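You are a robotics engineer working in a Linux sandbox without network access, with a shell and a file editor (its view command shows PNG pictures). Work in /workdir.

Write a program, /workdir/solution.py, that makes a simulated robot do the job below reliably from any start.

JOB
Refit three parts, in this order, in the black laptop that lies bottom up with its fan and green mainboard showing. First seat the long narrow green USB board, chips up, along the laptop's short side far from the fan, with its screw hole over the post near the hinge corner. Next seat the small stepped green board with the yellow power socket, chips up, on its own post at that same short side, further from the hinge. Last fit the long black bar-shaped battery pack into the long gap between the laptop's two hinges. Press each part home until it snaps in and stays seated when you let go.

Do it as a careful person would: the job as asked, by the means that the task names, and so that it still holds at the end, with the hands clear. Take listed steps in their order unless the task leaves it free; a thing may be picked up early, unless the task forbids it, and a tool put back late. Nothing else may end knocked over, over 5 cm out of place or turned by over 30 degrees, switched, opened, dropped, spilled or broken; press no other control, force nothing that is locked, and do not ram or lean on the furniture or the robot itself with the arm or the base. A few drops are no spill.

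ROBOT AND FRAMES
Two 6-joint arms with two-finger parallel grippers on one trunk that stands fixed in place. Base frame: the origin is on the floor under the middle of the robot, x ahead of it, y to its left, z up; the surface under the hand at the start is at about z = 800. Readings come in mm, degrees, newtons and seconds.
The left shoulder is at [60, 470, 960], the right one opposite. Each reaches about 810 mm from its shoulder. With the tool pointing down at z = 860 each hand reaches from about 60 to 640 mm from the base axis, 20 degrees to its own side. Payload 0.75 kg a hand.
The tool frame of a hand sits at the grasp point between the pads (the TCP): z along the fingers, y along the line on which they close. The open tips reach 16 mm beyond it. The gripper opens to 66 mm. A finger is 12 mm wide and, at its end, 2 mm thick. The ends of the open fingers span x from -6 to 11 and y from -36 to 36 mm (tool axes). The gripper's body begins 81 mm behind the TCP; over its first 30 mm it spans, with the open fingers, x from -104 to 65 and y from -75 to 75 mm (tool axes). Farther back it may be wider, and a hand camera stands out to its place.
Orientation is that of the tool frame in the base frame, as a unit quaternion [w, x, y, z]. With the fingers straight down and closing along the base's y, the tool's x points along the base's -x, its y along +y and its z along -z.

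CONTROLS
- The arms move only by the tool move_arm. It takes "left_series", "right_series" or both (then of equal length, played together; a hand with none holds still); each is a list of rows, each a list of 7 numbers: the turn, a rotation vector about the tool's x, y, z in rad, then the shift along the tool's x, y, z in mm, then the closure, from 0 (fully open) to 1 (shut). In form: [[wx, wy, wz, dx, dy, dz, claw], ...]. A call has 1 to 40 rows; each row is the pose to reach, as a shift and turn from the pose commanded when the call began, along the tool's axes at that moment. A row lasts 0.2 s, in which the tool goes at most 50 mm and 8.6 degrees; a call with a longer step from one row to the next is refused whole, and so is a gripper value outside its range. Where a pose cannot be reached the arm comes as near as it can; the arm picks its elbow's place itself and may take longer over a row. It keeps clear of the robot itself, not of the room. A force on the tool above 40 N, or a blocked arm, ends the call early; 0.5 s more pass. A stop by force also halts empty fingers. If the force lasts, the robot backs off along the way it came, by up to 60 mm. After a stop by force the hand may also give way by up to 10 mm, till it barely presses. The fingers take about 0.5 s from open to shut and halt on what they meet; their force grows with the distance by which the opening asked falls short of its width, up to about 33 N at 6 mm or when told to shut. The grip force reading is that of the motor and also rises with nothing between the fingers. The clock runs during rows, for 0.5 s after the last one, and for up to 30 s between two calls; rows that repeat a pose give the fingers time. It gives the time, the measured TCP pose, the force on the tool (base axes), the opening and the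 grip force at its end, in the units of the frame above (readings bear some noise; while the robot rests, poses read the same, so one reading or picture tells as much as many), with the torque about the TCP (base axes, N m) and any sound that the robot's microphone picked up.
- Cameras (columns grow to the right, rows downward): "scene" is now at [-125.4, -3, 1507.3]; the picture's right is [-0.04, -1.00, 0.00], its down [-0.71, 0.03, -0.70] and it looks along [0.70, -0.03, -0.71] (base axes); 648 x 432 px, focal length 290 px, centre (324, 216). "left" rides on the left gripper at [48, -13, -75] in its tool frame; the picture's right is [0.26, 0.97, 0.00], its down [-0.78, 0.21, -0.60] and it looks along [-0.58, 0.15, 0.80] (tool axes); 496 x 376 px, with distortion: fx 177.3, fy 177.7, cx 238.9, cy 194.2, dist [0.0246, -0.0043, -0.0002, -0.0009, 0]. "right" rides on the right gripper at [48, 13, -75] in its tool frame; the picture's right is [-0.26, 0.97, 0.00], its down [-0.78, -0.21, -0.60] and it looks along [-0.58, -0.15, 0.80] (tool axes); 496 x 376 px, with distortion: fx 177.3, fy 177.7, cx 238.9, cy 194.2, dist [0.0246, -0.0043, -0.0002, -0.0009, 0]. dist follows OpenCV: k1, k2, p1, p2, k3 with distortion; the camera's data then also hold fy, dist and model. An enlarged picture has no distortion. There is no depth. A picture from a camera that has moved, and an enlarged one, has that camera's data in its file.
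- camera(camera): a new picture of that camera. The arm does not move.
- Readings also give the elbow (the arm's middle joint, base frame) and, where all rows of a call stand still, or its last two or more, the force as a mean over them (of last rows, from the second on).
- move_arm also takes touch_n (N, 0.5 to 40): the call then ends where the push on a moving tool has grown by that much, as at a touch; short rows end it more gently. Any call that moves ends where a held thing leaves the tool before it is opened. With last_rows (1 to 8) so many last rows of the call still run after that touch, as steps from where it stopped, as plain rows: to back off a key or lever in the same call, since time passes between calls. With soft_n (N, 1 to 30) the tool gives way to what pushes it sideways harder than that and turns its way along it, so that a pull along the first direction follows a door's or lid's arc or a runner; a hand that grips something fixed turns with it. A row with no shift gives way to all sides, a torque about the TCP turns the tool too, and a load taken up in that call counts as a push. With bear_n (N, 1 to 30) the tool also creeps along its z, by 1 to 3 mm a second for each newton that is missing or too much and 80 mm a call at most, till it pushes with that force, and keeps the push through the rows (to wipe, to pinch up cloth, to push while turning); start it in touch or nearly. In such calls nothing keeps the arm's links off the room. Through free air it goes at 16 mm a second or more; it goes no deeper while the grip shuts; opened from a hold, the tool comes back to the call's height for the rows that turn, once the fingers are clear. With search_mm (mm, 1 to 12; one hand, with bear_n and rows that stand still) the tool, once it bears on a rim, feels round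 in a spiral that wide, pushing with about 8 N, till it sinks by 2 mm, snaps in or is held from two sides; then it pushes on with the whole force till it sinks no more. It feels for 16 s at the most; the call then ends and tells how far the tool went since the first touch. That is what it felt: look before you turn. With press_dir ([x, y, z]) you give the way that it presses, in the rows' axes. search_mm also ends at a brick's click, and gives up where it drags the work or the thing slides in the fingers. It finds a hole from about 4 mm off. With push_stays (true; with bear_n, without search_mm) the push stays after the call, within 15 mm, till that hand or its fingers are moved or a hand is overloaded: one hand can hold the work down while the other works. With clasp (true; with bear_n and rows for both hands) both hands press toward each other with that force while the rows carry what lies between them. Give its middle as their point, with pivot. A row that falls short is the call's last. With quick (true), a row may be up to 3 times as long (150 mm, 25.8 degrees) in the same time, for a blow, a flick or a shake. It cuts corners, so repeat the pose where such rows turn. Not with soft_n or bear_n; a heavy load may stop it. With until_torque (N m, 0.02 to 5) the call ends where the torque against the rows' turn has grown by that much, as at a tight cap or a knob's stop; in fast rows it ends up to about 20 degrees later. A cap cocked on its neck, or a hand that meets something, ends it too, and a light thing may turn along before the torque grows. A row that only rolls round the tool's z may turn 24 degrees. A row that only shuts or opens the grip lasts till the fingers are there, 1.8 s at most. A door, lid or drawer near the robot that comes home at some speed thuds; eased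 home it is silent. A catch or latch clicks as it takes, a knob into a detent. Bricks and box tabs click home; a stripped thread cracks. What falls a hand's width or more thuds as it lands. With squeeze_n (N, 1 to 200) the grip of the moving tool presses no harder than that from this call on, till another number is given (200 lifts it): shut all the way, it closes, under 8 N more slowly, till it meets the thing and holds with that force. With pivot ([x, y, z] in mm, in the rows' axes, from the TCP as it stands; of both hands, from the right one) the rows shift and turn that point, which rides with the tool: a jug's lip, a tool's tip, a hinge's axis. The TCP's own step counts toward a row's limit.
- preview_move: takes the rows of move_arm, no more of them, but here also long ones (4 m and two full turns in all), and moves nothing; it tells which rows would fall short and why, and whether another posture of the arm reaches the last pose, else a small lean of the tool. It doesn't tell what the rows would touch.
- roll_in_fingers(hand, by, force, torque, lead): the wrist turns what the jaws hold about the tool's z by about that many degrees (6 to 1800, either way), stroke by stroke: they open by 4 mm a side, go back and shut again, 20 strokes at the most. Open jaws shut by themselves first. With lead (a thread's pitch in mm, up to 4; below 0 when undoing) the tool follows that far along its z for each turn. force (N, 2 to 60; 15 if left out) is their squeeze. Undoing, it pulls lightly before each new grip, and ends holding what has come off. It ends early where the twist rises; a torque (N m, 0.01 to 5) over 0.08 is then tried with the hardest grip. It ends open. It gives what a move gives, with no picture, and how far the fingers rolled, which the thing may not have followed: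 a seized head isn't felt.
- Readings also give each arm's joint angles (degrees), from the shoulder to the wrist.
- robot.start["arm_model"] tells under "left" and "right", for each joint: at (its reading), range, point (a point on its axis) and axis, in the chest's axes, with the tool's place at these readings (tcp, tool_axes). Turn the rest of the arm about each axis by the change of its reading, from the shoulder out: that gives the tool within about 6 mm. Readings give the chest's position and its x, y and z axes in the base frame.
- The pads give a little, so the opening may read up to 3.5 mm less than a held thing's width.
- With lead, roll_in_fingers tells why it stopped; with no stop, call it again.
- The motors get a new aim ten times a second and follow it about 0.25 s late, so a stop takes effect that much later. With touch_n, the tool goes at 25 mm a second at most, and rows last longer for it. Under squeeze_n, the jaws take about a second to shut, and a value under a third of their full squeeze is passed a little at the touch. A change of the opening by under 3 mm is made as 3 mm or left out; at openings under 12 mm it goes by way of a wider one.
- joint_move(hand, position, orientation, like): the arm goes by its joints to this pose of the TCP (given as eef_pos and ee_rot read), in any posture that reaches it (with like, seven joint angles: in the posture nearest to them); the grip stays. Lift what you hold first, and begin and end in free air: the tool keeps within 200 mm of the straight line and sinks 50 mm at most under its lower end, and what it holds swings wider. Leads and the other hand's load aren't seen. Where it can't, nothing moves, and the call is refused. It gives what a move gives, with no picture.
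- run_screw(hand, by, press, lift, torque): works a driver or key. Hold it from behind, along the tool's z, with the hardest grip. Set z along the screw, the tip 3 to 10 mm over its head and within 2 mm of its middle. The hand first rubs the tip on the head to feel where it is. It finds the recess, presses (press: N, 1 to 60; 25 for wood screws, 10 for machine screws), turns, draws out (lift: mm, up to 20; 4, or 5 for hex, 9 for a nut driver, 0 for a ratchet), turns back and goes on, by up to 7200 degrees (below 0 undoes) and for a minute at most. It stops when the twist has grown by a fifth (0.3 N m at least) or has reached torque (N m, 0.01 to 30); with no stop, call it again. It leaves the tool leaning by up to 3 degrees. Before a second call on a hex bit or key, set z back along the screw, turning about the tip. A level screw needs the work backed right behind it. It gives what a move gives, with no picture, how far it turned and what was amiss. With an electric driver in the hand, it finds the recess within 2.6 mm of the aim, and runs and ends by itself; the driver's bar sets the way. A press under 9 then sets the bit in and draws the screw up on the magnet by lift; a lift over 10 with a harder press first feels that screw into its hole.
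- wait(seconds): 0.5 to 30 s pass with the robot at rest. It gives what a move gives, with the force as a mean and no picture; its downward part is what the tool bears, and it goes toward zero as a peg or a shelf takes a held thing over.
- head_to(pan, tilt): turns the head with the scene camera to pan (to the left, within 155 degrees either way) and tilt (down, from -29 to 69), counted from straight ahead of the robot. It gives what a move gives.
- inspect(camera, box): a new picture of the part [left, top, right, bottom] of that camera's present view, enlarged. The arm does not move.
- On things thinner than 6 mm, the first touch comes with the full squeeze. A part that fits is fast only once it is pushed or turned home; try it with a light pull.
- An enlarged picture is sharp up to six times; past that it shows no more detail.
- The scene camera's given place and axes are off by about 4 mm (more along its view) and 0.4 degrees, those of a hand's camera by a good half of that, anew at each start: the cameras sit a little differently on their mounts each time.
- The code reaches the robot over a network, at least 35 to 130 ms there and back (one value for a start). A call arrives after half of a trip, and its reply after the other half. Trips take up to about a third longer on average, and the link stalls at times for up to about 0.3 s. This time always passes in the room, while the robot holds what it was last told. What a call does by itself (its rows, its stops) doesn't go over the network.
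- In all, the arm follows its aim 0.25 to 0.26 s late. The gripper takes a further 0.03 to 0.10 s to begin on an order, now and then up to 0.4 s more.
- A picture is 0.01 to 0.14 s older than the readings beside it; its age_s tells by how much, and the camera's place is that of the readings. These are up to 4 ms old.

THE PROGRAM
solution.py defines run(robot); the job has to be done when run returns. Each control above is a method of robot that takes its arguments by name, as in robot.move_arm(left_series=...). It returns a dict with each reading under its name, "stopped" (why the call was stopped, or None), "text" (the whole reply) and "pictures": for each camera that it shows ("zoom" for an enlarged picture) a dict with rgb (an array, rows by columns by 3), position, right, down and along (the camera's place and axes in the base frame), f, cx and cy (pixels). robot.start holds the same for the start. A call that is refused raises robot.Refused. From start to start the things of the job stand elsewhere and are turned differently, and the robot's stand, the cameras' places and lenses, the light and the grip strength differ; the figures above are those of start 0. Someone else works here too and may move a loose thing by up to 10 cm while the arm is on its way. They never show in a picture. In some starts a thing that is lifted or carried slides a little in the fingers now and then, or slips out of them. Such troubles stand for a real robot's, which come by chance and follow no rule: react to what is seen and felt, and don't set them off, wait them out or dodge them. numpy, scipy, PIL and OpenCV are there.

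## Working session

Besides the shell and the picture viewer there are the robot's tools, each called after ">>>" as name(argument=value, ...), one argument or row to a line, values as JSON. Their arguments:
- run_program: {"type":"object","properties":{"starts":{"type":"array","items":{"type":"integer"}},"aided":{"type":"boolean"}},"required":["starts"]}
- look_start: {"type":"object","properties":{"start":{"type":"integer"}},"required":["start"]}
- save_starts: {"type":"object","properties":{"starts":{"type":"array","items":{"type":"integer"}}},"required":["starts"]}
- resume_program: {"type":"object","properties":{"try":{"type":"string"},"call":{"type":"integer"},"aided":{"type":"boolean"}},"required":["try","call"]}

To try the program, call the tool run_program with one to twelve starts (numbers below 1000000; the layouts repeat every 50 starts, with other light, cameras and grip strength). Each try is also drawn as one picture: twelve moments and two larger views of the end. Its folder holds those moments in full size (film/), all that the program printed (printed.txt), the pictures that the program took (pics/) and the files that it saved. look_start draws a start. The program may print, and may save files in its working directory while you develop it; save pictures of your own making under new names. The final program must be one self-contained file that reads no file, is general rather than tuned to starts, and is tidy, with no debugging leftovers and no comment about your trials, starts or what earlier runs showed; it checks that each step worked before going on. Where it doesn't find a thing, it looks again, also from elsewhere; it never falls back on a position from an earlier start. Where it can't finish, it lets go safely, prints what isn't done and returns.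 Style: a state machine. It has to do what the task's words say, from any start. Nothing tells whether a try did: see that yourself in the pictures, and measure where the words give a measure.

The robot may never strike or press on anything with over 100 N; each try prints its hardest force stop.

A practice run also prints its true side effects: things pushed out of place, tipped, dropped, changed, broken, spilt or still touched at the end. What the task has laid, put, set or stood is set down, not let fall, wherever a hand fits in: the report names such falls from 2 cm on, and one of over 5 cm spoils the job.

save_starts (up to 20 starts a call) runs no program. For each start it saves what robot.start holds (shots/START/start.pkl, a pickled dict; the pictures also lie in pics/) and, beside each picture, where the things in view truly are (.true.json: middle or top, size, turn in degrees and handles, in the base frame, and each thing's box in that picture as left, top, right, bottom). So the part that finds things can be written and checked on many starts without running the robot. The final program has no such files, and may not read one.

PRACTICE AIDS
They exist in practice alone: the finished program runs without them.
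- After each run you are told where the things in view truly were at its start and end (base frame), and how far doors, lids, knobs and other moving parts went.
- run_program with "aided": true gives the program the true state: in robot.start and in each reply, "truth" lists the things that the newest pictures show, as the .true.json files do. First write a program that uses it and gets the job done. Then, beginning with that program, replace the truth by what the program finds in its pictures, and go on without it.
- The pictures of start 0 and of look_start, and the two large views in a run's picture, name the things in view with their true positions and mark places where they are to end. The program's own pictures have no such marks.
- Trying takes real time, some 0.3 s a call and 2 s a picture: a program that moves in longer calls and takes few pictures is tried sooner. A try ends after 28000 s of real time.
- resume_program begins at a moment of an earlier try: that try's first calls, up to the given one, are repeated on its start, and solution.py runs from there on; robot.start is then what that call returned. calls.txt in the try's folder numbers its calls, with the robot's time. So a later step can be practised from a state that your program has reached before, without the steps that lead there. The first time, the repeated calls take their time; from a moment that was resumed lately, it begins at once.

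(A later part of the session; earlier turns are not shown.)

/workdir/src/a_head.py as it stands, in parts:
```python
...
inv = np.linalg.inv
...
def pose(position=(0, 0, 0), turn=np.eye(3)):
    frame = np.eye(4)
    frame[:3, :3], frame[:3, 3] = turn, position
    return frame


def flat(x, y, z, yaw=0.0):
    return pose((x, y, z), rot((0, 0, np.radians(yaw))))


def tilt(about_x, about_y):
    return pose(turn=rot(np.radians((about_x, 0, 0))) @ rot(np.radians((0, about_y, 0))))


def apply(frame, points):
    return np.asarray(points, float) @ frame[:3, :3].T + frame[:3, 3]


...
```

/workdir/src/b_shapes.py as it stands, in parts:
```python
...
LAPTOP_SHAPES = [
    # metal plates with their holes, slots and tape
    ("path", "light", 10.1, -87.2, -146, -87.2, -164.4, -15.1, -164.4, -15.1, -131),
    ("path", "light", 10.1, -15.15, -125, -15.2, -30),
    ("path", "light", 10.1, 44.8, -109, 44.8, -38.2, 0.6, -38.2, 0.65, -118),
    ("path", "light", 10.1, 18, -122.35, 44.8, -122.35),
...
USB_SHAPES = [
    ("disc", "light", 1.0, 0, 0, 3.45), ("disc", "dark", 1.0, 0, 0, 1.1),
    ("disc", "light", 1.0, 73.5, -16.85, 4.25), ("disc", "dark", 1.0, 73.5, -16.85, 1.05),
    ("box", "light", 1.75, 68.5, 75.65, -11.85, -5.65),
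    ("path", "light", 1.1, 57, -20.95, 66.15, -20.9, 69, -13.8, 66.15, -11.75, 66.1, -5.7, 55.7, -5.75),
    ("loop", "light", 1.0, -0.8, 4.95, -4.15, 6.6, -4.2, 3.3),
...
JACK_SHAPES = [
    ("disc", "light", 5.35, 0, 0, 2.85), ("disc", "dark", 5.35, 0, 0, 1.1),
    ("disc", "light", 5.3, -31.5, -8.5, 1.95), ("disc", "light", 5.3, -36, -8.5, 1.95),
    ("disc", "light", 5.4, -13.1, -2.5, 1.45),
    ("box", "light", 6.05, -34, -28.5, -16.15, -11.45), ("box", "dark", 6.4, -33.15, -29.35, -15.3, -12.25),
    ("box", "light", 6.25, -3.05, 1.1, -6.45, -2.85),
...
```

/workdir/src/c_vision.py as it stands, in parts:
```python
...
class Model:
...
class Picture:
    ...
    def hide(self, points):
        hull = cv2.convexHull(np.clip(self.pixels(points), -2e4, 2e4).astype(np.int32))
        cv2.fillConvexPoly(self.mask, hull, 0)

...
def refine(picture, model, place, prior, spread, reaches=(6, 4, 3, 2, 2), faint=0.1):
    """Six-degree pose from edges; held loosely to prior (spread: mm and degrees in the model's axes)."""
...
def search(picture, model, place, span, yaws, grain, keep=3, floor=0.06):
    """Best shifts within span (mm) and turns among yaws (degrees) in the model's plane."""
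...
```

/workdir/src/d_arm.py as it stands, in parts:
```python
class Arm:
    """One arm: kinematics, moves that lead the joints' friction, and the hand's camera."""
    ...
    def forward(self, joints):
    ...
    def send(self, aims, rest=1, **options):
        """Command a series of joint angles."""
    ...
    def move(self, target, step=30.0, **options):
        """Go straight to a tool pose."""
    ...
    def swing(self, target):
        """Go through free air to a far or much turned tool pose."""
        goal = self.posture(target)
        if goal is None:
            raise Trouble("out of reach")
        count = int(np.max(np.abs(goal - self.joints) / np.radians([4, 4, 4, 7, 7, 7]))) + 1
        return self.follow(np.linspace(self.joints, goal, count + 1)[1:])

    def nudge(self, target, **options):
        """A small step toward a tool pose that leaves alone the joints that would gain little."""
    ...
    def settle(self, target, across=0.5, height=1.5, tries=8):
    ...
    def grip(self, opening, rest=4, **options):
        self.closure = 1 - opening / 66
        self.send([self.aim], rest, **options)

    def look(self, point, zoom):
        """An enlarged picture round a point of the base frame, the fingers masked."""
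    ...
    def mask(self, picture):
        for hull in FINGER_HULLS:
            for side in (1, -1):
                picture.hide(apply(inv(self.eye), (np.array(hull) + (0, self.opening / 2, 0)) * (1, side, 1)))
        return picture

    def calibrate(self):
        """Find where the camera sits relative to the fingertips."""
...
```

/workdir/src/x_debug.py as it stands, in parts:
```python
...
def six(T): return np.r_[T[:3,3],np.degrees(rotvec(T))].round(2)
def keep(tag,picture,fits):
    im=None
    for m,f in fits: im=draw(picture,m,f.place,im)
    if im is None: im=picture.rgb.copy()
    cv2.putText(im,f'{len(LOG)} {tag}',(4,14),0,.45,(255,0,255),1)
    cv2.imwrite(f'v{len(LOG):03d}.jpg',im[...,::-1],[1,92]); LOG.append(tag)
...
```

```bash
cd /workdir; cat > src/exp1.py <<'E'

LAPTOP, USB, JACK = Model(LAPTOP_SHAPES, 2), Model(USB_SHAPES, 1), Model(JACK_SHAPES, .7)
TOE = pose((-2.5, 0, 16))
KP=np.array([100,230,230,70,80,20])
def hand(x, y, z, lean, roll=0):
    return pose((x, y, z)) @ tilt(roll, -lean) @ tilt(180, 0) @ inv(TOE)
def locate(pic, model, guess, span=0, spread=(8,8,8,4,4,4)):
    place = inv(pic.camera) @ guess
    fits=[]
    if not span:
        fits=[refine(pic, model, place, place, spread)]
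    if not fits or fits[0].share<.5:
        fits+=[refine(pic, model, p, p, spread, (10,8,6,4,3,2,2)) for s,p in search(pic, model, place, span or 8, (-6,-3,0,3,6), 1.0 if model is LAPTOP else .6)]
    return max(fits,key=lambda f:f.share)
PARTS=dict(usb=dict(model=USB,name='usb board',off=(-23,9,0),grasp=(-9,-19.4,1.7),open=23,seat=flat(-78.15,-142.35,12.5),box=(-33,80,-28,9),press=(28,-10,1)),
  jack=dict(model=JACK,name='power jack board',off=(17.5,10,0),grasp=(-32,-13.7,.3),open=30,seat=flat(40.75,-143.85,10.1),box=(-40,5,-25,5),press=(-24,-11,5.3)))
def run(robot):
    L,R=Arm(robot,'left'),Arm(robot,'right')
    T={t['name']:t for t in robot.start['truth']}
    lap=flat(*T['opened laptop']['centre'][:2],800,T['opened laptop']['yaw']+90)
    L.swing(flat(430,380,1040,180)@tilt(180,0)@tilt(0,-55))
    R.swing(flat(430,-330,1040,180)@tilt(180,0)@tilt(0,-55)); R.calibrate()
    R.swing(hand(400,-170,950,35))
    for P in (PARTS['usb'],PARTS['jack']):
        M=P['model']; seat=P['seat']; g=hand(*P['grasp'],35); W=flat(*T[P['name']]['centre'][:2],800)@pose(P['off']); b=P['box']
        def see(tag,span=0,zoom=1.8):
            nonlocal W
            pic=R.mask(R.look(apply(W,M.centre),zoom)); f=locate(pic,M,W,span); W=pic.camera@f.place; keep(tag,pic,[(M,f)])
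            e=inv(W)@R.pose@inv(g); print(tag,'%.2f'%f.share,six(e),R.opening); return e
        R.move(W@pose((0,0,50))@g); R.grip(P['open']); see('hi',25,1.6)
        for z in (18,6):
            R.settle(W@pose((0,0,z))@g); e=see('z')
        for i in range(8):
            R.nudge(W@pose((0,0,max(e[2,3]-3,-.7)))@g); e=see('dn')
            if e[2,3]<.7: break
        R.grip(0,6,squeeze_n=200); see('shut'); held=inv(R.pose)@W
        R.move(pose((0,0,45))@R.pose,step=8)
        def both(tag,span=0,zoom=1.5,free=False):
            nonlocal lap,held,W
            if not free: W=R.pose@held
            pic=R.mask(R.look(apply(W,M.centre+(0,15,0)),zoom)); f=locate(pic,M,W,0,(2,2,1,1,1,2)); held=R.eye@f.place; W=R.pose@held
            pic.hide(apply(f.place,[(x,y,z) for x in b[:2] for y in b[2:] for z in (0,5)]))
            fl=locate(pic,LAPTOP,lap,span); lap=pic.camera@fl.place; keep(tag,pic,[(M,f),(LAPTOP,fl)])
            e=inv(lap@seat)@W
            print(tag,'%.2f %.2f'%(f.share,fl.share),six(e),'toe',apply(inv(lap@seat)@R.pose,TOE[:3,3]).round(1),R.reply['right_wrist_force'],R.opening)
            return e
        R.move(lap@seat@pose((0,0,35))@inv(held)); both('hover',25,1.2)
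        for z in (15,6):
            R.settle(lap@seat@pose((0,0,z))@inv(held)); e=both('z%d'%z)
        for i in range(8):
            R.nudge(lap@seat@pose((0,0,max(e[2,3]-3,-1.)))@inv(held)); e=both('dn')
            if e[2,3]<1.2 and np.hypot(*e[:2,3])<.7: break
        R.grip(R.opening+6); both('open',free=True)
        R.move(pose((0,0,20))@R.pose,step=8); both('rest',free=True); R.grip(0)
        x,y,z=P['press']
        R.settle(lap@seat@hand(x,y,z+7,35)); both('over',free=True)
        for dz in (3,0,-2,-4):
            R.nudge(lap@seat@hand(x,y,z+dz,35),rest=2)
            if R.reply['right_mean force'][2]>9: break
        base=R.aim.copy(); J=R.forward(R.joints)[1][:3]/1000
        for F in (5,10,16,22):
            ok=R.send([base+J.T@(-F*lap[:3,2])/KP],8); both('F%d'%F,free=True)
            if not ok: break
        R.move(pose((0,0,20))@R.pose,step=8); R.grip(P['open']); both('end',free=True)
        R.settle(W@pose((0,0,5))@g); both('re',free=True); R.nudge(W@pose((0,0,.5))@g); R.grip(0,6,squeeze_n=8); both('shut',free=True)
        R.move(pose((0,0,4))@R.pose,step=2); both('pull',free=True)
        R.nudge(lap@seat@inv(held)); R.grip(P['open']); R.move(pose((0,0,45))@R.pose,step=8)
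E
./mk src/exp1.py
```

```text
(no output)
```

>>> run_program(
  starts=[5],
  aided=true,
)

```text
start 5: the program ran to its end; ended at 178 s after 165 calls; force stops 0; side effects: none; picture: runs/015_start5/film.png
truly, at the start (base frame, mm): opened laptop middle [461.0, 73.0, 814.0], turned -101.0 degrees; laptop battery pack middle [283.0, 150.0, 809.0], turned -90.0 degrees; usb board middle [410.0, -149.0, 803.0], turned -90.0 degrees; cooling fan middle [449.0, 189.0, 814.0], turned to -0.0 degrees (shut 0.0, open 360.0); laptop lid middle [469.0, 71.0, 803.0], turned to -0.0 degrees (shut 0.0, open 135.0); power jack board middle [529.0, -142.0, 803.0], turned -90.0 degrees; clock battery middle [543.0, 224.0, 819.0], turned -101.0 degrees; wireless card middle [612.0, -298.0, 801.0], turned -78.0 degrees
truly, at the end (base frame, mm): opened laptop middle [461.0, 73.0, 814.0], turned -101.0 degrees; power jack board middle [455.0, -83.0, 814.0], turned -100.0 degrees; grey aerial lead middle [447.0, -28.0, 811.0]; black aerial lead middle [442.0, -24.0, 811.0]; usb board middle [373.0, -67.0, 820.0], turned -101.0 degrees; grey aerial plug middle [467.0, 21.0, 811.0], turned -70.0 degrees; black aerial plug middle [460.0, 26.0, 811.0], turned -76.0 degrees; laptop lid middle [469.0, 71.0, 803.0], turned to -0.0 degrees (shut 0.0, open 135.0); cooling fan middle [449.0, 188.0, 814.0], turned to 0.0 degrees (shut 0.0, open 360.0); wireless card middle [612.0, -298.0, 801.0], turned -78.0 degrees; laptop battery pack middle [283.0, 150.0, 809.0], turned -90.0 degrees; clock battery middle [542.0, 224.0, 819.0], turned -101.0 degrees; nylon spudger middle [557.0, 670.0, 802.0], turned -89.0 degrees; dust brush middle [585.0,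 675.0, 808.0], turned -86.0 degrees; bottom cover middle [794.0, 481.0, 843.0], turned -165.0 degrees; old laptop middle [781.0, 529.0, 823.0], turned -85.0 degrees
truly, parts that move: cooling fan turns from 0 (shut) to 360 (open) degrees: -0 at the start, -0 to -0 on the way, 0 at the end; laptop lid turns from 0 (shut) to 135 (open) degrees: -0 at the start, -0 to -0 on the way, -0 at the end; old laptop lid turns from 0 (shut) to 130 (open) degrees: -0 at the start, -0 to -0 on the way, -0 at the end; right top drawer slides from 0 (shut) to 340 (open) mm: 0 at the start, 0 to 0 on the way, 0 at the end
.99 50.73  0.68  0.06 -1.08] 29.6
z 0.66 [-0.46 -1.07 17.95  2.02 -1.1  -0.08] 29.6
z 0.67 [ 0.04 -0.07  6.93  0.72  0.13 -0.17] 29.6
dn 0.66 [-1.12  0.23  2.74  0.12  0.45  0.16] 29.6
dn 0.66 [-0.76  0.06 -0.44 -0.09  0.51  0.21] 29.6
shut 0.65 [-0.46  0.21  0.25  2.31  0.85  0.4 ] 19.6
hover 0.59 0.90 [-0.01  4.24 36.93  0.06 -0.64  0.21] toe [-32.4  -9.6  37.1] [-8.4, -14.5, 1.7] 19.6
z15 0.66 0.88 [-0.22 -1.48 16.61  0.77 -0.39 -0.14] toe [-32.7 -15.   16. ] [-5.8, -9.1, -2.4] 19.4
z6 0.61 0.86 [-0.39 -0.5   5.91  0.12  0.09  0.17] toe [-32.7 -14.3   5.8] [-9.3, -13.1, 3.8] 19.4
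dn 0.63 0.87 [-0.23  0.78  4.03  0.87  0.14  0.3 ] toe [-32.5 -13.1   3.7] [-8.1, -8.2, 7.1] 19.4
dn 0.60 0.87 [0.14 0.71 2.13 0.85 0.18 0.09] toe [-32.2 -13.1   2. ] [-9.1, -13.9, 5.3] 19.5
dn 0.60 0.88 [0.39 0.88 1.7  0.79 0.04 0.32] toe [-31.9 -13.1   1.5] [-8.9, -11.4, 7.4] 19.5
dn 0.60 0.88 [ 0.53  0.98  1.71  0.96 -0.07  0.4 ] toe [-31.8 -13.    1.5] [-9.6, -11.7, 9.0] 19.4
dn 0.61 0.88 [ 0.63  1.07  1.67  1.15 -0.17  0.39] toe [-31.7 -13.    1.4] [-9.8, -11.5, 8.7] 19.4
dn 0.60 0.89 [ 0.63  1.03  1.64  0.93 -0.34  0.34] toe [-31.7 -13.    1.4] [-11.3, -16.2, 7.9] 19.4
dn 0.60 0.89 [ 0.67  1.07  1.57  1.04 -0.27  0.3 ] toe [-31.7 -12.9   1.3] [-13.0, -17.5, 8.8] 19.4
dn 0.58 0.91 [ 0.7   1.04  1.5   0.44 -0.45  0.52] toe [-31.6 -13.1   1.2] [-10.8, -16.2, 7.7] 19.4
open 0.63 0.85 [ 0.98 -2.44  2.03  0.54 -1.35 -7.44] toe [-32.4 -13.3   1.2] [-3.9, -6.8, -0.4] 25.5
rest 0.63 0.84 [-0.63  1.77  2.12  0.48 -2.02  5.14] toe [-30.8 -11.   18. ] [2.6, 4.3, -8.3] 25.5
over 0.48 0.93 [-0.76  1.78  2.53  0.52 -2.13  5.19] toe [-23.9 -11.1  12.7] [-2.2, -2.6, -2.0] 0.0
   !! 150.6 ['heard: snap'] ['heard']
F5 0.34 0.93 [-0.52 -0.13  2.26  0.64 -1.87 -0.45] toe [-23.7 -10.7   5.9] [-4.6, -3.5, 14.4] 0.0
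F10 0.35 0.93 [-0.48 -0.13  2.14  0.66 -1.68 -0.55] toe [-23.6 -10.7   5.8] [-3.5, -4.7, 20.3] 0.0
F16 0.33 0.93 [-0.47 -0.11  2.11  0.61 -1.55 -0.38] toe [-23.6 -10.6   5.7] [1.2, 7.3, 26.2] 0.0
F22 0.31 0.93 [-0.43 -0.23  2.09  0.63 -1.46 -0.92] toe [-23.6 -10.7   5.6] [1.6, 5.8, 34.1] 0.0
end 0.60 0.84 [-0.07  0.25  0.97  0.39 -1.24  0.86] toe [-22.2 -10.6  23.1] [-2.9, -4.8, -0.5] 30.0
re 0.57 0.84 [-0.11  0.26  0.38  0.11 -0.43  0.89] toe [-32.6 -14.4   5.8] [3.5, 6.7, -0.5] 30.0
shut 0.58 0.86 [-0.17  0.19  0.44 -0.03 -0.07  0.88] toe [-30.5 -14.9   0.3] [-2.4, -0.9, 7.6] 23.0
pull 0.58 0.85 [-0.18  0.22  0.36 -0.21  0.08  0.87] toe [-30.7 -14.3   1.1] [10.3, 16.5, -11.8] 21.8
```

```bash
cd /workdir; head -n -16 runs/015_start5/printed.txt | cut -c1-220
```

```text
hi 0.73 [-3.6   4.65 49.04  2.19  0.59 -1.17] 22.9
z 0.76 [-0.6  -0.96 17.53 -0.32  0.28 -0.07] 22.9
z 0.77 [-0.15 -0.51  6.42  0.21  0.    0.02] 22.9
dn 0.77 [ 0.08 -0.03  2.67 -0.04 -0.23  0.26] 22.9
dn 0.77 [-0.32 -0.12 -0.16 -0.02 -0.01  0.26] 22.8
shut 0.75 [-0.21  0.07 -0.41 -0.05 -0.26  0.46] 13.0
hover 0.63 0.91 [-3.51  4.74 33.14  1.82  0.33 -1.75] toe [-13.3 -14.5  33.8] [-5.0, -14.4, 1.8] 13.0
z15 0.67 0.94 [-0.13 -0.73 15.71  0.27 -0.33  0.15] toe [ -9.2 -20.2  16.8] [1.0, 4.1, -3.1] 13.0
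z6 0.67 0.95 [-0.21 -0.46  5.29  0.05  0.34 -0.3 ] toe [ -9.5 -19.8   6.6] [-3.9, -11.9, 3.3] 13.0
dn 0.66 0.96 [-0.13 -0.44  1.51 -0.18  0.27 -0.16] toe [ -9.3 -19.8   2.9] [-5.1, -10.2, 4.5] 13.0
dn 0.67 0.96 [ 0.35  0.08  1.34 -0.02 -0.06 -0.23] toe [ -8.9 -19.2   2.6] [-4.3, -10.1, 6.7] 13.0
dn 0.67 0.96 [ 0.34  0.46  1.26  0.03 -0.2  -0.15] toe [ -8.9 -18.9   2.5] [-5.1, -10.9, 8.3] 13.0
dn 0.67 0.96 [ 0.31  0.83  1.23  0.31 -0.49 -0.38] toe [ -9.  -18.4   2.2] [-1.1, 0.5, 8.4] 13.0
dn 0.68 0.96 [ 0.23  0.64  0.82 -0.05 -1.13 -0.02] toe [ -9.  -18.7   1.8] [-3.4, -5.7, 1.7] 13.0
open 0.70 0.96 [ 0.58  0.56  1.23 -0.27 -1.82 -2.14] toe [ -8.8 -18.9   2.3] [-0.8, -4.5, -0.1] 19.0
rest 0.68 0.94 [ 0.55  0.74  0.34 -0.18  0.09 -2.3 ] toe [ -9.3 -17.6  18.8] [0.4, 0.5, -9.0] 19.0
over 0.60 0.95 [ 0.46  0.46  0.64 -0.1   0.28 -2.07] toe [ 27.9 -10.    8. ] [-3.4, -4.1, -0.6] 0.0
   !! 67.4 ['heard: snap'] ['heard']
F5 0.59 0.96 [ 0.53  0.61  0.46 -0.01  0.37 -2.12] toe [28.  -9.4  1.4] [2.4, 6.2, 7.4] 0.0
F10 0.59 0.96 [ 0.5   0.66  0.75  0.04  0.53 -2.17] toe [28.  -9.4  1.3] [4.0, 12.3, 12.4] 0.0
F16 0.57 0.96 [ 0.49  0.64  0.91  0.16  0.59 -2.15] toe [28.  -9.4  1.3] [3.8, 10.1, 17.8] 0.0
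F22 0.58 0.96 [ 0.49  0.62  0.9   0.18  0.64 -2.14] toe [28.  -9.4  1.2] [6.2, 14.0, 24.5] 0.0
end 0.69 0.94 [ 0.39  0.89  0.29 -0.17  0.17 -2.26] toe [ 26.9 -10.3  18.2] [0.4, 2.3, 0.4] 23.0
re 0.69 0.95 [ 0.31  0.85  0.45 -0.03  0.16 -2.25] toe [ -8.9 -19.5   7. ] [-1.0, -2.0, -1.1] 23.0
shut 0.66 0.96 [ 0.37  0.88  0.26  0.11 -0.02 -2.27] toe [ -9.8 -18.1   1.7] [-2.8, -5.1, 6.4] 13.8
   !! 91.4 ['heard: pop'] ['heard']
pull 0.32 0.95 [ 6.17  1.4   0.11  0.16 -0.56 -1.62] toe [ -9.6 -17.7   7. ] [0.7, 2.6, -9.6] 13.8
hi 0.61 [-1.56  5.99 50.73  0.68  0.06 -1.08] 29.6
z 0.66 [-0.46 -1.07 17.95  2.02 -1.1  -0.08] 29.6
z 0.67 [ 0.04 -0.07  6.93  0.72  0.13 -0.17] 29.6
dn 0.66 [-1.12  0.23  2.74  0.12  0.45  0.16] 29.6
dn 0.66 [-0.76  0.06 -0.44 -0.09  0.51  0.21] 29.6
shut 0.65 [-0.46  0.21  0.25  2.31  0.85  0.4 ] 19.6
hover 0.59 0.90 [-0.01  4.24 36.93  0.06 -0.64  0.21] toe [-32.4  -9.6  37.1] [-8.4, -14.5, 1.7] 19.6
z15 0.66 0.88 [-0.22 -1.48 16.61  0.77 -0.39 -0.14] toe [-32.7 -15.   16. ] [-5.8, -9.1, -2.4] 19.4
z6 0.61 0.86 [-0.39 -0.5   5.91  0.12  0.09  0.17] toe [-32.7 -14.3   5.8] [-9.3, -13.1, 3.8] 19.4
dn 0.63 0.87 [-0.23  0.78  4.03  0.87  0.14  0.3 ] toe [-32.5 -13.1   3.7] [-8.1, -8.2, 7.1] 19.4
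dn 0.60 0.87 [0.14 0.71 2.13 0.85 0.18 0.09] toe [-32.2 -13.1   2. ] [-9.1, -13.9, 5.3] 19.5
dn 0.60 0.88 [0.39 0.88 1.7  0.79 0.04 0.32] toe [-31.9 -13.1   1.5] [-8.9, -11.4, 7.4] 19.5
dn 0.60 0.88 [ 0.53  0.98  1.71  0.96 -0.07  0.4 ] toe [-31.8 -13.    1.5] [-9.6, -11.7, 9.0] 19.4
```

```bash
cd /workdir && ls && cat mk && wc -l src/*.py && cat src/a_head.py src/b_shapes.py
```

```text
dev
mk
pics
runs
shots
solution.py
src
start0
tab.py
#!/bin/bash
cd /workdir; cat src/{a_head,b_shapes,c_vision,d_arm,x_debug}.py "$@" > solution.py; python3 -c "import solution"
   46 src/a_head.py
   69 src/b_shapes.py
  189 src/c_vision.py
  190 src/d_arm.py
   67 src/exp1.py
   22 src/exp2.py
   28 src/x_debug.py
  611 total
import cv2
import numpy as np
from scipy.spatial.transform import Rotation

inv = np.linalg.inv


def rot(vector):
    return Rotation.from_rotvec(vector).as_matrix()


def rotvec(frame):
    return Rotation.from_matrix(frame[:3, :3]).as_rotvec()


def pose(position=(0, 0, 0), turn=np.eye(3)):
    frame = np.eye(4)
    frame[:3, :3], frame[:3, 3] = turn, position
    return frame


def flat(x, y, z, yaw=0.0):
    return pose((x, y, z), rot((0, 0, np.radians(yaw))))


def tilt(about_x, about_y):
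    return pose(turn=rot(np.radians((about_x, 0, 0))) @ rot(np.radians((0, about_y, 0))))


def apply(frame, points):
    return np.asarray(points, float) @ frame[:3, :3].T + frame[:3, 3]


def heading(frame):
    return np.degrees(np.arctan2(frame[1, 0], frame[0, 0]))


def angle(frame):
    return np.degrees(np.linalg.norm(rotvec(frame)))


def blend(start, end, share):
    turn = start[:3, :3] @ rot(share * rotvec(inv(start) @ end))
    return pose(start[:3, 3] + share * (end[:3, 3] - start[:3, 3]), turn)


TABS = (109.4, 92.4, 76.4, 58.5, 40.5, 25.5, 11.5, -5.5, -22.4, -42.4, -60.4, -78.4, -96.4, -111.4)
LAPTOP_SHAPES = [
    # metal plates with their holes, slots and tape
    ("path", "light", 10.1, -87.2, -146, -87.2, -164.4, -15.1, -164.4, -15.1, -131),
    ("path", "light", 10.1, -15.15, -125, -15.2, -30),
    ("path", "light", 10.1, 44.8, -109, 44.8, -38.2, 0.6, -38.2, 0.65, -118),
    ("path", "light", 10.1, 18, -122.35, 44.8, -122.35),
    ("path", "light", 10.2, 46, -142.8, 55.85, -142.3, 55.85, -136.1, -0.3, -136.15, -0.3, -164.35, 10.9, -164.35,
     10.9, -156.35, 19.7, -156.35, 19.7, -164.35, 33.85, -164.35, 33.85, -146),
    ("path", "light", 10.2, 46, -121.35, 55.85, -121.3, 55.85, -110.15, 46, -110.1),
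    *[("disc", "dark", 10.3, x, y, 1.5) for x, y in ((25.8, -159.25), (5.8, -159.25), (50.75, -139.2), (50.75, -114.25))],
    *[("box", "dark", 10.05, x - 3.3, x + 3.3, y - 1.2, y + 1.2)
      for x in (-35.25, -53.7, -72.2) for y in (-56.4, -75.35, -94.35, -113.3)],
    *[("disc", "dark", 10.2, x, y, 1.25) for x in (-35.2, -72.2) for y in (-65.9, -103.8)],
    ("box", "dark", 10.1, -83.2, -80.4, 40.65, 52.35),
    ("box", "dark", 10.6, 31.65, 38.2, -121.3, -115.1),
    ("box", "dark", 11.2, -48.15, -40.2, -133.25, -121.35),
    ("path", "dark", 10.2, 16.8, -97.8, 24.25, -114.45, 30, -111.9, 22.1, -94.25),
    # the row of tabs along the battery gap
    *[("disc", "dark", 10.4, -88.25, y, 1.45) for y in TABS],
    *[("path", "light", 10.5, -90.8, y + 2.5, -90.8, y - 2.5) for y in TABS],
    *[("path", "light", 10.05, -85.3, a - 5, -85.3, b + 5) for a, b in zip(TABS, TABS[1:])],
    # stickers, hinge plate, posts
    ("loop", "light", 9.7, 96.4, -150.3, 79.8, -151.15, 79.6, -146.9, 59.35, -147.95, 59.85, -157.5, 73.9, -156.8,
     74.1, -161.05, 96.9, -159.85),
    ("loop", "light", 9.8, 79.8, -64.65, 69.85, -65.5, 71.65, -85.75, 81.55, -84.9),
    ("box", "light", 17.15, -99.6, -84.5, -141.85, -123.4),
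    ("disc", "light", 11.3, -6.25, -151.25, 1.3),
    *[("disc", "light", z, x, y, 1.95) for x, y, z in (
        (-78.15, -142.35, 12.5), (-101.15, -156.35, 12.5), (-4.75, -159.25, 12.5), (9.8, -149.75, 14.4),
        (16.8, -164.75, 10.25), (40.75, -143.85, 14.4), (70.75, -115.2, 16.9))],
    # mainboard and fan
    *[("disc", "light", 13.7, *disc) for disc in (
        (-44.85, 55.05, 2.85), (-47.8, 3.55, 2.85), (81.4, -2.35, 4.45), (34.45, 80.55, 2.85), (-70.8, 62, 3.1),
        (-22.4, 68.05, 3.05), (16.15, -3.4, 4.3), (-72.75, -18.4, 2.85))],
    *[("box", "light", 15.35, *box) for box in (
        (-66.45, -58.3, 61.7, 66.2), (-71.6, -62.95, -10.05, -5.95), (-25.4, -5.2, -6.9, -2))],
    ("loop", "light", 13.8, 39.2, 68.5, 27.2, 68.85, 25.9, 25.65, 37.7, 25.15),
    ("loop", "light", 13.8, 51.1, 58.45, 41.5, 57.8, 44.85, 10.65, 54.35, 11.3),
    ("box", "light", 13.7, 28.35, 37.85, -7, 21.25),
    ("disc", "dark", 18.8, -33.5, 110.95, 23.55),
]
USB_SHAPES = [
    ("disc", "light", 1.0, 0, 0, 3.45), ("disc", "dark", 1.0, 0, 0, 1.1),
    ("disc", "light", 1.0, 73.5, -16.85, 4.25), ("disc", "dark", 1.0, 73.5, -16.85, 1.05),
    ("box", "light", 1.75, 68.5, 75.65, -11.85, -5.65),
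    ("path", "light", 1.1, 57, -20.95, 66.15, -20.9, 69, -13.8, 66.15, -11.75, 66.1, -5.7, 55.7, -5.75),
    ("loop", "light", 1.0, -0.8, 4.95, -4.15, 6.6, -4.2, 3.3),
    ("box", "light", 2.75, 7.35, 21.15, 0, 6.05), ("box", "light", 2.75, 23, 30.45, 0, 6.05),
    ("path", "light", 1.0, 10, -23.7, 32.4, -23.65, 32.4, -17),
    ("path", "light", 1.0, 31.6, -17, 31.6, -22.8, 10, -22.85),
    ("box", "light", 5.5, -16, -1.85, -26.65, -12.15),
    ("box", "light", 1.8, -25.8, -22.6, -15.1, -12.9), ("box", "light", 1.8, -22.7, -21.35, -18.5, -16.25),
    ("box", "light", 1.55, -18.7, -16.45, -8.5, -6.65),
    ("path", "green", 0.8, 57, -22.1, 78.3, -22, 78.3, -4.55, 37.25, -4.65, 37.15, 8.25, -5.6, 8.1, -5.6, -3.85,
     -32, -3.95, -32.05, -10.15, -28.1, -10.25, -28.05, -22.2, -18, -22.2),
    ("path", "green", 0.8, 0, -24.1, 44, -24.1),
]
JACK_SHAPES = [
    ("disc", "light", 5.35, 0, 0, 2.85), ("disc", "dark", 5.35, 0, 0, 1.1),
    ("disc", "light", 5.3, -31.5, -8.5, 1.95), ("disc", "light", 5.3, -36, -8.5, 1.95),
    ("disc", "light", 5.4, -13.1, -2.5, 1.45),
    ("box", "light", 6.05, -34, -28.5, -16.15, -11.45), ("box", "dark", 6.4, -33.15, -29.35, -15.3, -12.25),
    ("box", "light", 6.25, -3.05, 1.1, -6.45, -2.85),
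    ("box", "light", 6.8, -19.2, -10.6, -0.2, 2.75),
    ("box", "warm", 5.8, -38.05, -20.9, -24.1, -19.4),
    ("path", "green", 5.15, -19.8, -18.85, -18, -11.45, -13, -7, 4.05, -7, 4.05, 3.75, -21.1, 3.7, -22.05, -3.35,
     -39.05, -3.4, -38.95, -18.7),
]
```

```bash
cd /workdir && cat src/c_vision.py
```

```text
TONES = {"light": (0, 1), "dark": (0, -1), "either": (0, 0), "green": (1, 1), "warm": (2, 1)}

def trace(kind, numbers, spacing, count=None):
    """Points and outward normals along the border of a flat shape."""
    if kind == "disc":
        x, y, radius = numbers
        n = count[0] if count else max(8, int(2 * np.pi * radius / spacing))
        angle = np.arange(n) * 2 * np.pi / n
        normals = np.c_[np.cos(angle), np.sin(angle)]
        return normals * radius + (x, y), normals, [n]
    if kind == "box":
        x0, x1, y0, y1 = numbers
        numbers = (x0, y0, x1, y0, x1, y1, x0, y1)
    corners = np.reshape(numbers, (-1, 2)).astype(float)
    if kind != "path":
        corners = np.vstack([corners, corners[0]])
    points, normals, ns = [], [], []
    for k, (a, b) in enumerate(zip(corners, corners[1:])):
        length = np.linalg.norm(b - a)
        n = count[k] if count else max(1, round(length / spacing))
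        points.append(a + np.outer((np.arange(n) + 1) / (n + 1), b - a))
        normals.append(np.tile(np.array([b[1] - a[1], a[0] - b[0]]) / length, (n, 1)))
        ns.append(n)
    return np.vstack(points), np.vstack(normals), ns

class Model:
    def __init__(self, shapes, spacing):
        rows = []; self.owner = []; self.counts = []
        for k, (kind, tone, z, *numbers) in enumerate(shapes):
            points, normals, ns = trace(kind, numbers, spacing)
            rows += [(*p, z, *n, 0, *TONES[tone]) for p, n in zip(points, normals)]
            self.owner += [k] * len(points); self.counts.append(ns)
        rows = np.array(rows); self.owner = np.array(self.owner)
        self.points, self.normals = rows[:, :3], rows[:, 3:6]
        self.tangents = np.cross((0, 0, 1), self.normals)
        self.channel, self.sign = rows[:, 6].astype(int), rows[:, 7]
        self.centre = self.points.mean(axis=0)

class Picture:
    def __init__(self, data):
        self.camera = pose(data["position"], Rotation.from_matrix(np.array([data["right"], data["down"], data["along"]]).T).as_matrix())
        self.f, self.centre = data["f"], np.array([data["cx"], data["cy"]]) - 0.5
        self.rgb = data["rgb"]
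        red, green, blue = cv2.split(cv2.GaussianBlur(self.rgb.astype(np.float32), (0, 0), 0.6))
        grey = 0.3 * red + 0.55 * green + 0.15 * blue + 15
        self.planes = cv2.merge([grey, 2.5 * (green - red), red - blue])
        self.mask = np.ones(grey.shape, np.uint8)
        self.mask[:3] = self.mask[-3:] = self.mask[:, :3] = self.mask[:, -3:] = 0

    def pixels(self, points):
        """Of points in the camera's frame."""
        return points[..., :2] / np.maximum(points[..., 2:], 1.0) * self.f + self.centre

    def hide(self, points):
        hull = cv2.convexHull(np.clip(self.pixels(points), -2e4, 2e4).astype(np.int32))
        cv2.fillConvexPoly(self.mask, hull, 0)

    def shows(self, pixels):
        u, v = np.round(pixels).astype(int).T
        rows, columns = self.mask.shape
        return self.mask[np.clip(v, 0, rows - 1), np.clip(u, 0, columns - 1)] > 0

def edges(picture, model, place, reach):
    """Look across each visible model edge for the picture's edge. place: model in camera frame."""
    points = apply(place, model.points)
    pixels = picture.pixels(points)
    seen = np.flatnonzero(picture.shows(pixels) & (points[:, 2] > 20))
    if len(seen) < 10:
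        return None
    points, pixels = points[seen], pixels[seen]
    along = picture.pixels(points + 0.1 * model.tangents[seen] @ place[:3, :3].T) - pixels
    along /= np.linalg.norm(along, axis=1)[:, None]
    across = np.c_[-along[:, 1], along[:, 0]]
    steps = np.arange(-np.ceil(reach) - 2, np.ceil(reach) + 2.01, 0.5)
    profile = 0
    for shift in (-0.8, 0, 0.8):
        grid = ((pixels + shift * along)[:, None] + steps[:, None] * across[:, None]).astype(np.float32)
        profile = profile + cv2.remap(picture.planes, grid, None, cv2.INTER_LINEAR, borderMode=cv2.BORDER_REPLICATE) / 3
    index = np.arange(len(seen))
    channel, sign = model.channel[seen], model.sign[seen, None]
    level = profile[..., 0].mean(axis=1, keepdims=True)
    profile = profile[index, :, channel] / level
    slope = (profile[:, :-4] + profile[:, 1:-3] - profile[:, 3:-1] - profile[:, 4:]) / 2
    slope = np.where(sign == 0, np.abs(slope), slope * sign)
    steps = steps[3:-3]
    left, middle, right = slope[:, :-2], slope[:, 1:-1], slope[:, 2:]
    merit = np.where((middle >= left) & (middle > right) & (middle > 0), np.sqrt(np.abs(middle)), 0) * np.exp(-(steps / reach) ** 2)
    best = merit.argmax(axis=1)
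    a, b, c = left[index, best], middle[index, best], right[index, best]
    offset = steps[best] + 0.25 * np.clip((c - a) / np.maximum(2 * b - a - c, 1e-6), -1, 1)
    strength = np.where(merit[index, best] > 0, b, 0)
    return seen, pixels + offset[:, None] * across, across, strength

class Fit:
    def __init__(self, place, share, count, information):
        self.place, self.share, self.count, self.information = place, share, count, information

def refine(picture, model, place, prior, spread, reaches=(6, 4, 3, 2, 2), faint=0.1):
    """Six-degree pose from edges; held loosely to prior (spread: mm and degrees in the model's axes)."""
    stiffness = 1 / np.r_[spread[:3], np.radians(spread[3:])] ** 2
    pivot = pose(model.centre)
    for reach in reaches:
        found = edges(picture, model, place, reach)
        if found is None:
            return Fit(place, 0, 0, np.diag(stiffness))
        seen, targets, across, strength = found
        trust = strength ** 2 / (strength ** 2 + faint ** 2)
        for scale in (reach / 2, reach / 3, reach / 4):
            points = apply(place, model.points[seen])
            miss = ((targets - picture.pixels(points)) * across).sum(axis=1)
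            pull = np.c_[across, -(across * points[:, :2]).sum(axis=1) / points[:, 2]] * picture.f / points[:, 2:]
            pull = pull @ place[:3, :3]
            jacobian = np.c_[pull, np.cross(model.points[seen] - model.centre, pull)]
            weight = trust / (1 + (miss / scale) ** 2) ** 2 / (2 * scale) ** 2
            back = inv(place @ pivot) @ prior @ pivot
            information = jacobian.T * weight @ jacobian + np.diag(stiffness)
            step = np.linalg.solve(information, jacobian.T @ (weight * miss) + stiffness * np.r_[back[:3, 3], rotvec(back)])
            place = place @ pivot @ pose(step[:3], rot(step[3:])) @ inv(pivot)
    good = trust * (np.abs(miss) < 1.0)
    return Fit(place, good.mean(), good.sum(), information)

def search(picture, model, place, span, yaws, grain, keep=3, floor=0.06):
    """Best shifts within span (mm) and turns among yaws (degrees) in the model's plane."""
    plane = place @ pose(model.centre)
    half = int((span + np.abs(model.points - model.centre).max() * 1.42) / grain) + 4
    grid = np.array([[grain, 0, -half * grain], [0, grain, -half * grain], [0, 0, 0], [0, 0, 1]])
    lens = np.array([[picture.f, 0, picture.centre[0]], [0, picture.f, picture.centre[1]], [0, 0, 1]])
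    warp = lens @ (plane @ grid)[:3]
    size, flags = (2 * half + 1,) * 2, cv2.INTER_LINEAR | cv2.WARP_INVERSE_MAP
    blur = max(0.3, 0.45 * grain * picture.f / max(plane[2, 3], 60))
    top = cv2.warpPerspective(cv2.GaussianBlur(picture.planes, (0, 0), blur), warp, size, flags=flags, borderMode=cv2.BORDER_REPLICATE)
    valid = cv2.warpPerspective(picture.mask, warp, size, flags=cv2.WARP_INVERSE_MAP)
    column, row = np.meshgrid(*[np.arange(size[0])] * 2)
    valid = cv2.erode(valid * (warp[2, 0] * column + warp[2, 1] * row + warp[2, 2] > 20), np.ones((3, 3), np.uint8))
    level = 8 * cv2.blur(top[..., 0], (5, 5))[..., None]
    dx, dy = cv2.Sobel(top, cv2.CV_32F, 1, 0) / level, cv2.Sobel(top, cv2.CV_32F, 0, 1) / level
    scale = valid[..., None] / np.sqrt(dx * dx + dy * dy + floor ** 2)
    dx, dy = dx * scale, dy * scale
    reach = int(span / grain)
    eye = inv(plane)[:3, 3]
    cache, results = {}, []
    for yaw in yaws:
        turn = flat(0, 0, 0, yaw)
        points, normals = apply(turn, model.points - model.centre), apply(turn, model.normals)
        points = eye + (points - eye) * eye[2] / (eye[2] - points[:, 2:])
        cells = np.clip(np.round(points[:, :2] / grain).astype(int) + half - reach, 0, 2 * (half - reach))
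        sectors = np.round(np.arctan2(normals[:, 1], normals[:, 0]) * 8 / np.pi).astype(int) % 16
        total = np.zeros((2 * reach + 1,) * 2, np.float32)
        for (u, v), sector, channel, sign in zip(cells, sectors, model.channel, model.sign):
            key = (sector, channel, sign)
            if key not in cache:
                match = -(dx[..., channel] * np.cos(sector * np.pi / 8) + dy[..., channel] * np.sin(sector * np.pi / 8))
                match = np.maximum(match * sign if sign else np.abs(match), 0) ** 3
                match = cv2.dilate(match.astype(np.float32), np.ones((3, 3), np.uint8)) * 0.5 + 0.5 * match
                cache[key] = (match - cv2.blur(match, (15, 15)) * 0.7).astype(np.float32)
            total += cache[key][v:v + 2 * reach + 1, u:u + 2 * reach + 1]
        for _ in range(keep):
            _, score, _, (u, v) = cv2.minMaxLoc(total)
            results.append((score / len(cells), (u - reach) * grain, (v - reach) * grain, yaw))
            cv2.circle(total, (u, v), 4, -1e3, -1)
    best = []
    for score, x, y, yaw in sorted(results, reverse=True):
        if all(np.hypot(x - b[1], y - b[2]) > 4 * grain or abs((yaw - b[3] + 180) % 360 - 180) > 20 for b in best):
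            best.append((score, x, y, yaw))
            if len(best) == keep: break
    return [(score, plane @ flat(x, y, 0, yaw) @ pose(-model.centre)) for score, x, y, yaw in best]


class Fingers:
    """Outline of the open fingertips as the hand's camera sees it, in tool axes."""

    def __init__(self, opening):
        y = opening / 2
        lines = np.array([[(9.97, y + 6.92, 4), (7.5, y + 1.89, 16)], [(7.5, y, 16), (-2.5, y, 16)],
                          [(-2.5, y, 16), (-9.26, y + 1.8, -4)]])
        lines = np.vstack([lines, lines[:, ::-1] * (1, -1, 1)])
        share = np.linspace(0.05, 0.95, 24)[:, None]
        self.points = np.vstack([a + share * (b - a) for a, b in lines])
        self.tangents = np.repeat([(b - a) / np.linalg.norm(b - a) for a, b in lines], len(share), axis=0)
        self.channel, self.sign = np.zeros(len(self.points), int), -np.ones(len(self.points))
        self.centre = self.points.mean(axis=0)


FINGER_HULLS = (
    [(x, y, 16.5) for x in (-3.3, 8.3) for y in (-0.7, 2.6)] + [(x, y, -35) for x in (-21, 19) for y in (3, 25)],
    [(x, y, z) for x in (-21, 22) for y in (2, 29) for z in (-31, -62)],
    [(x, y, z) for x in (-30, 10) for y in (2, 33) for z in (-50, -85)])
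```

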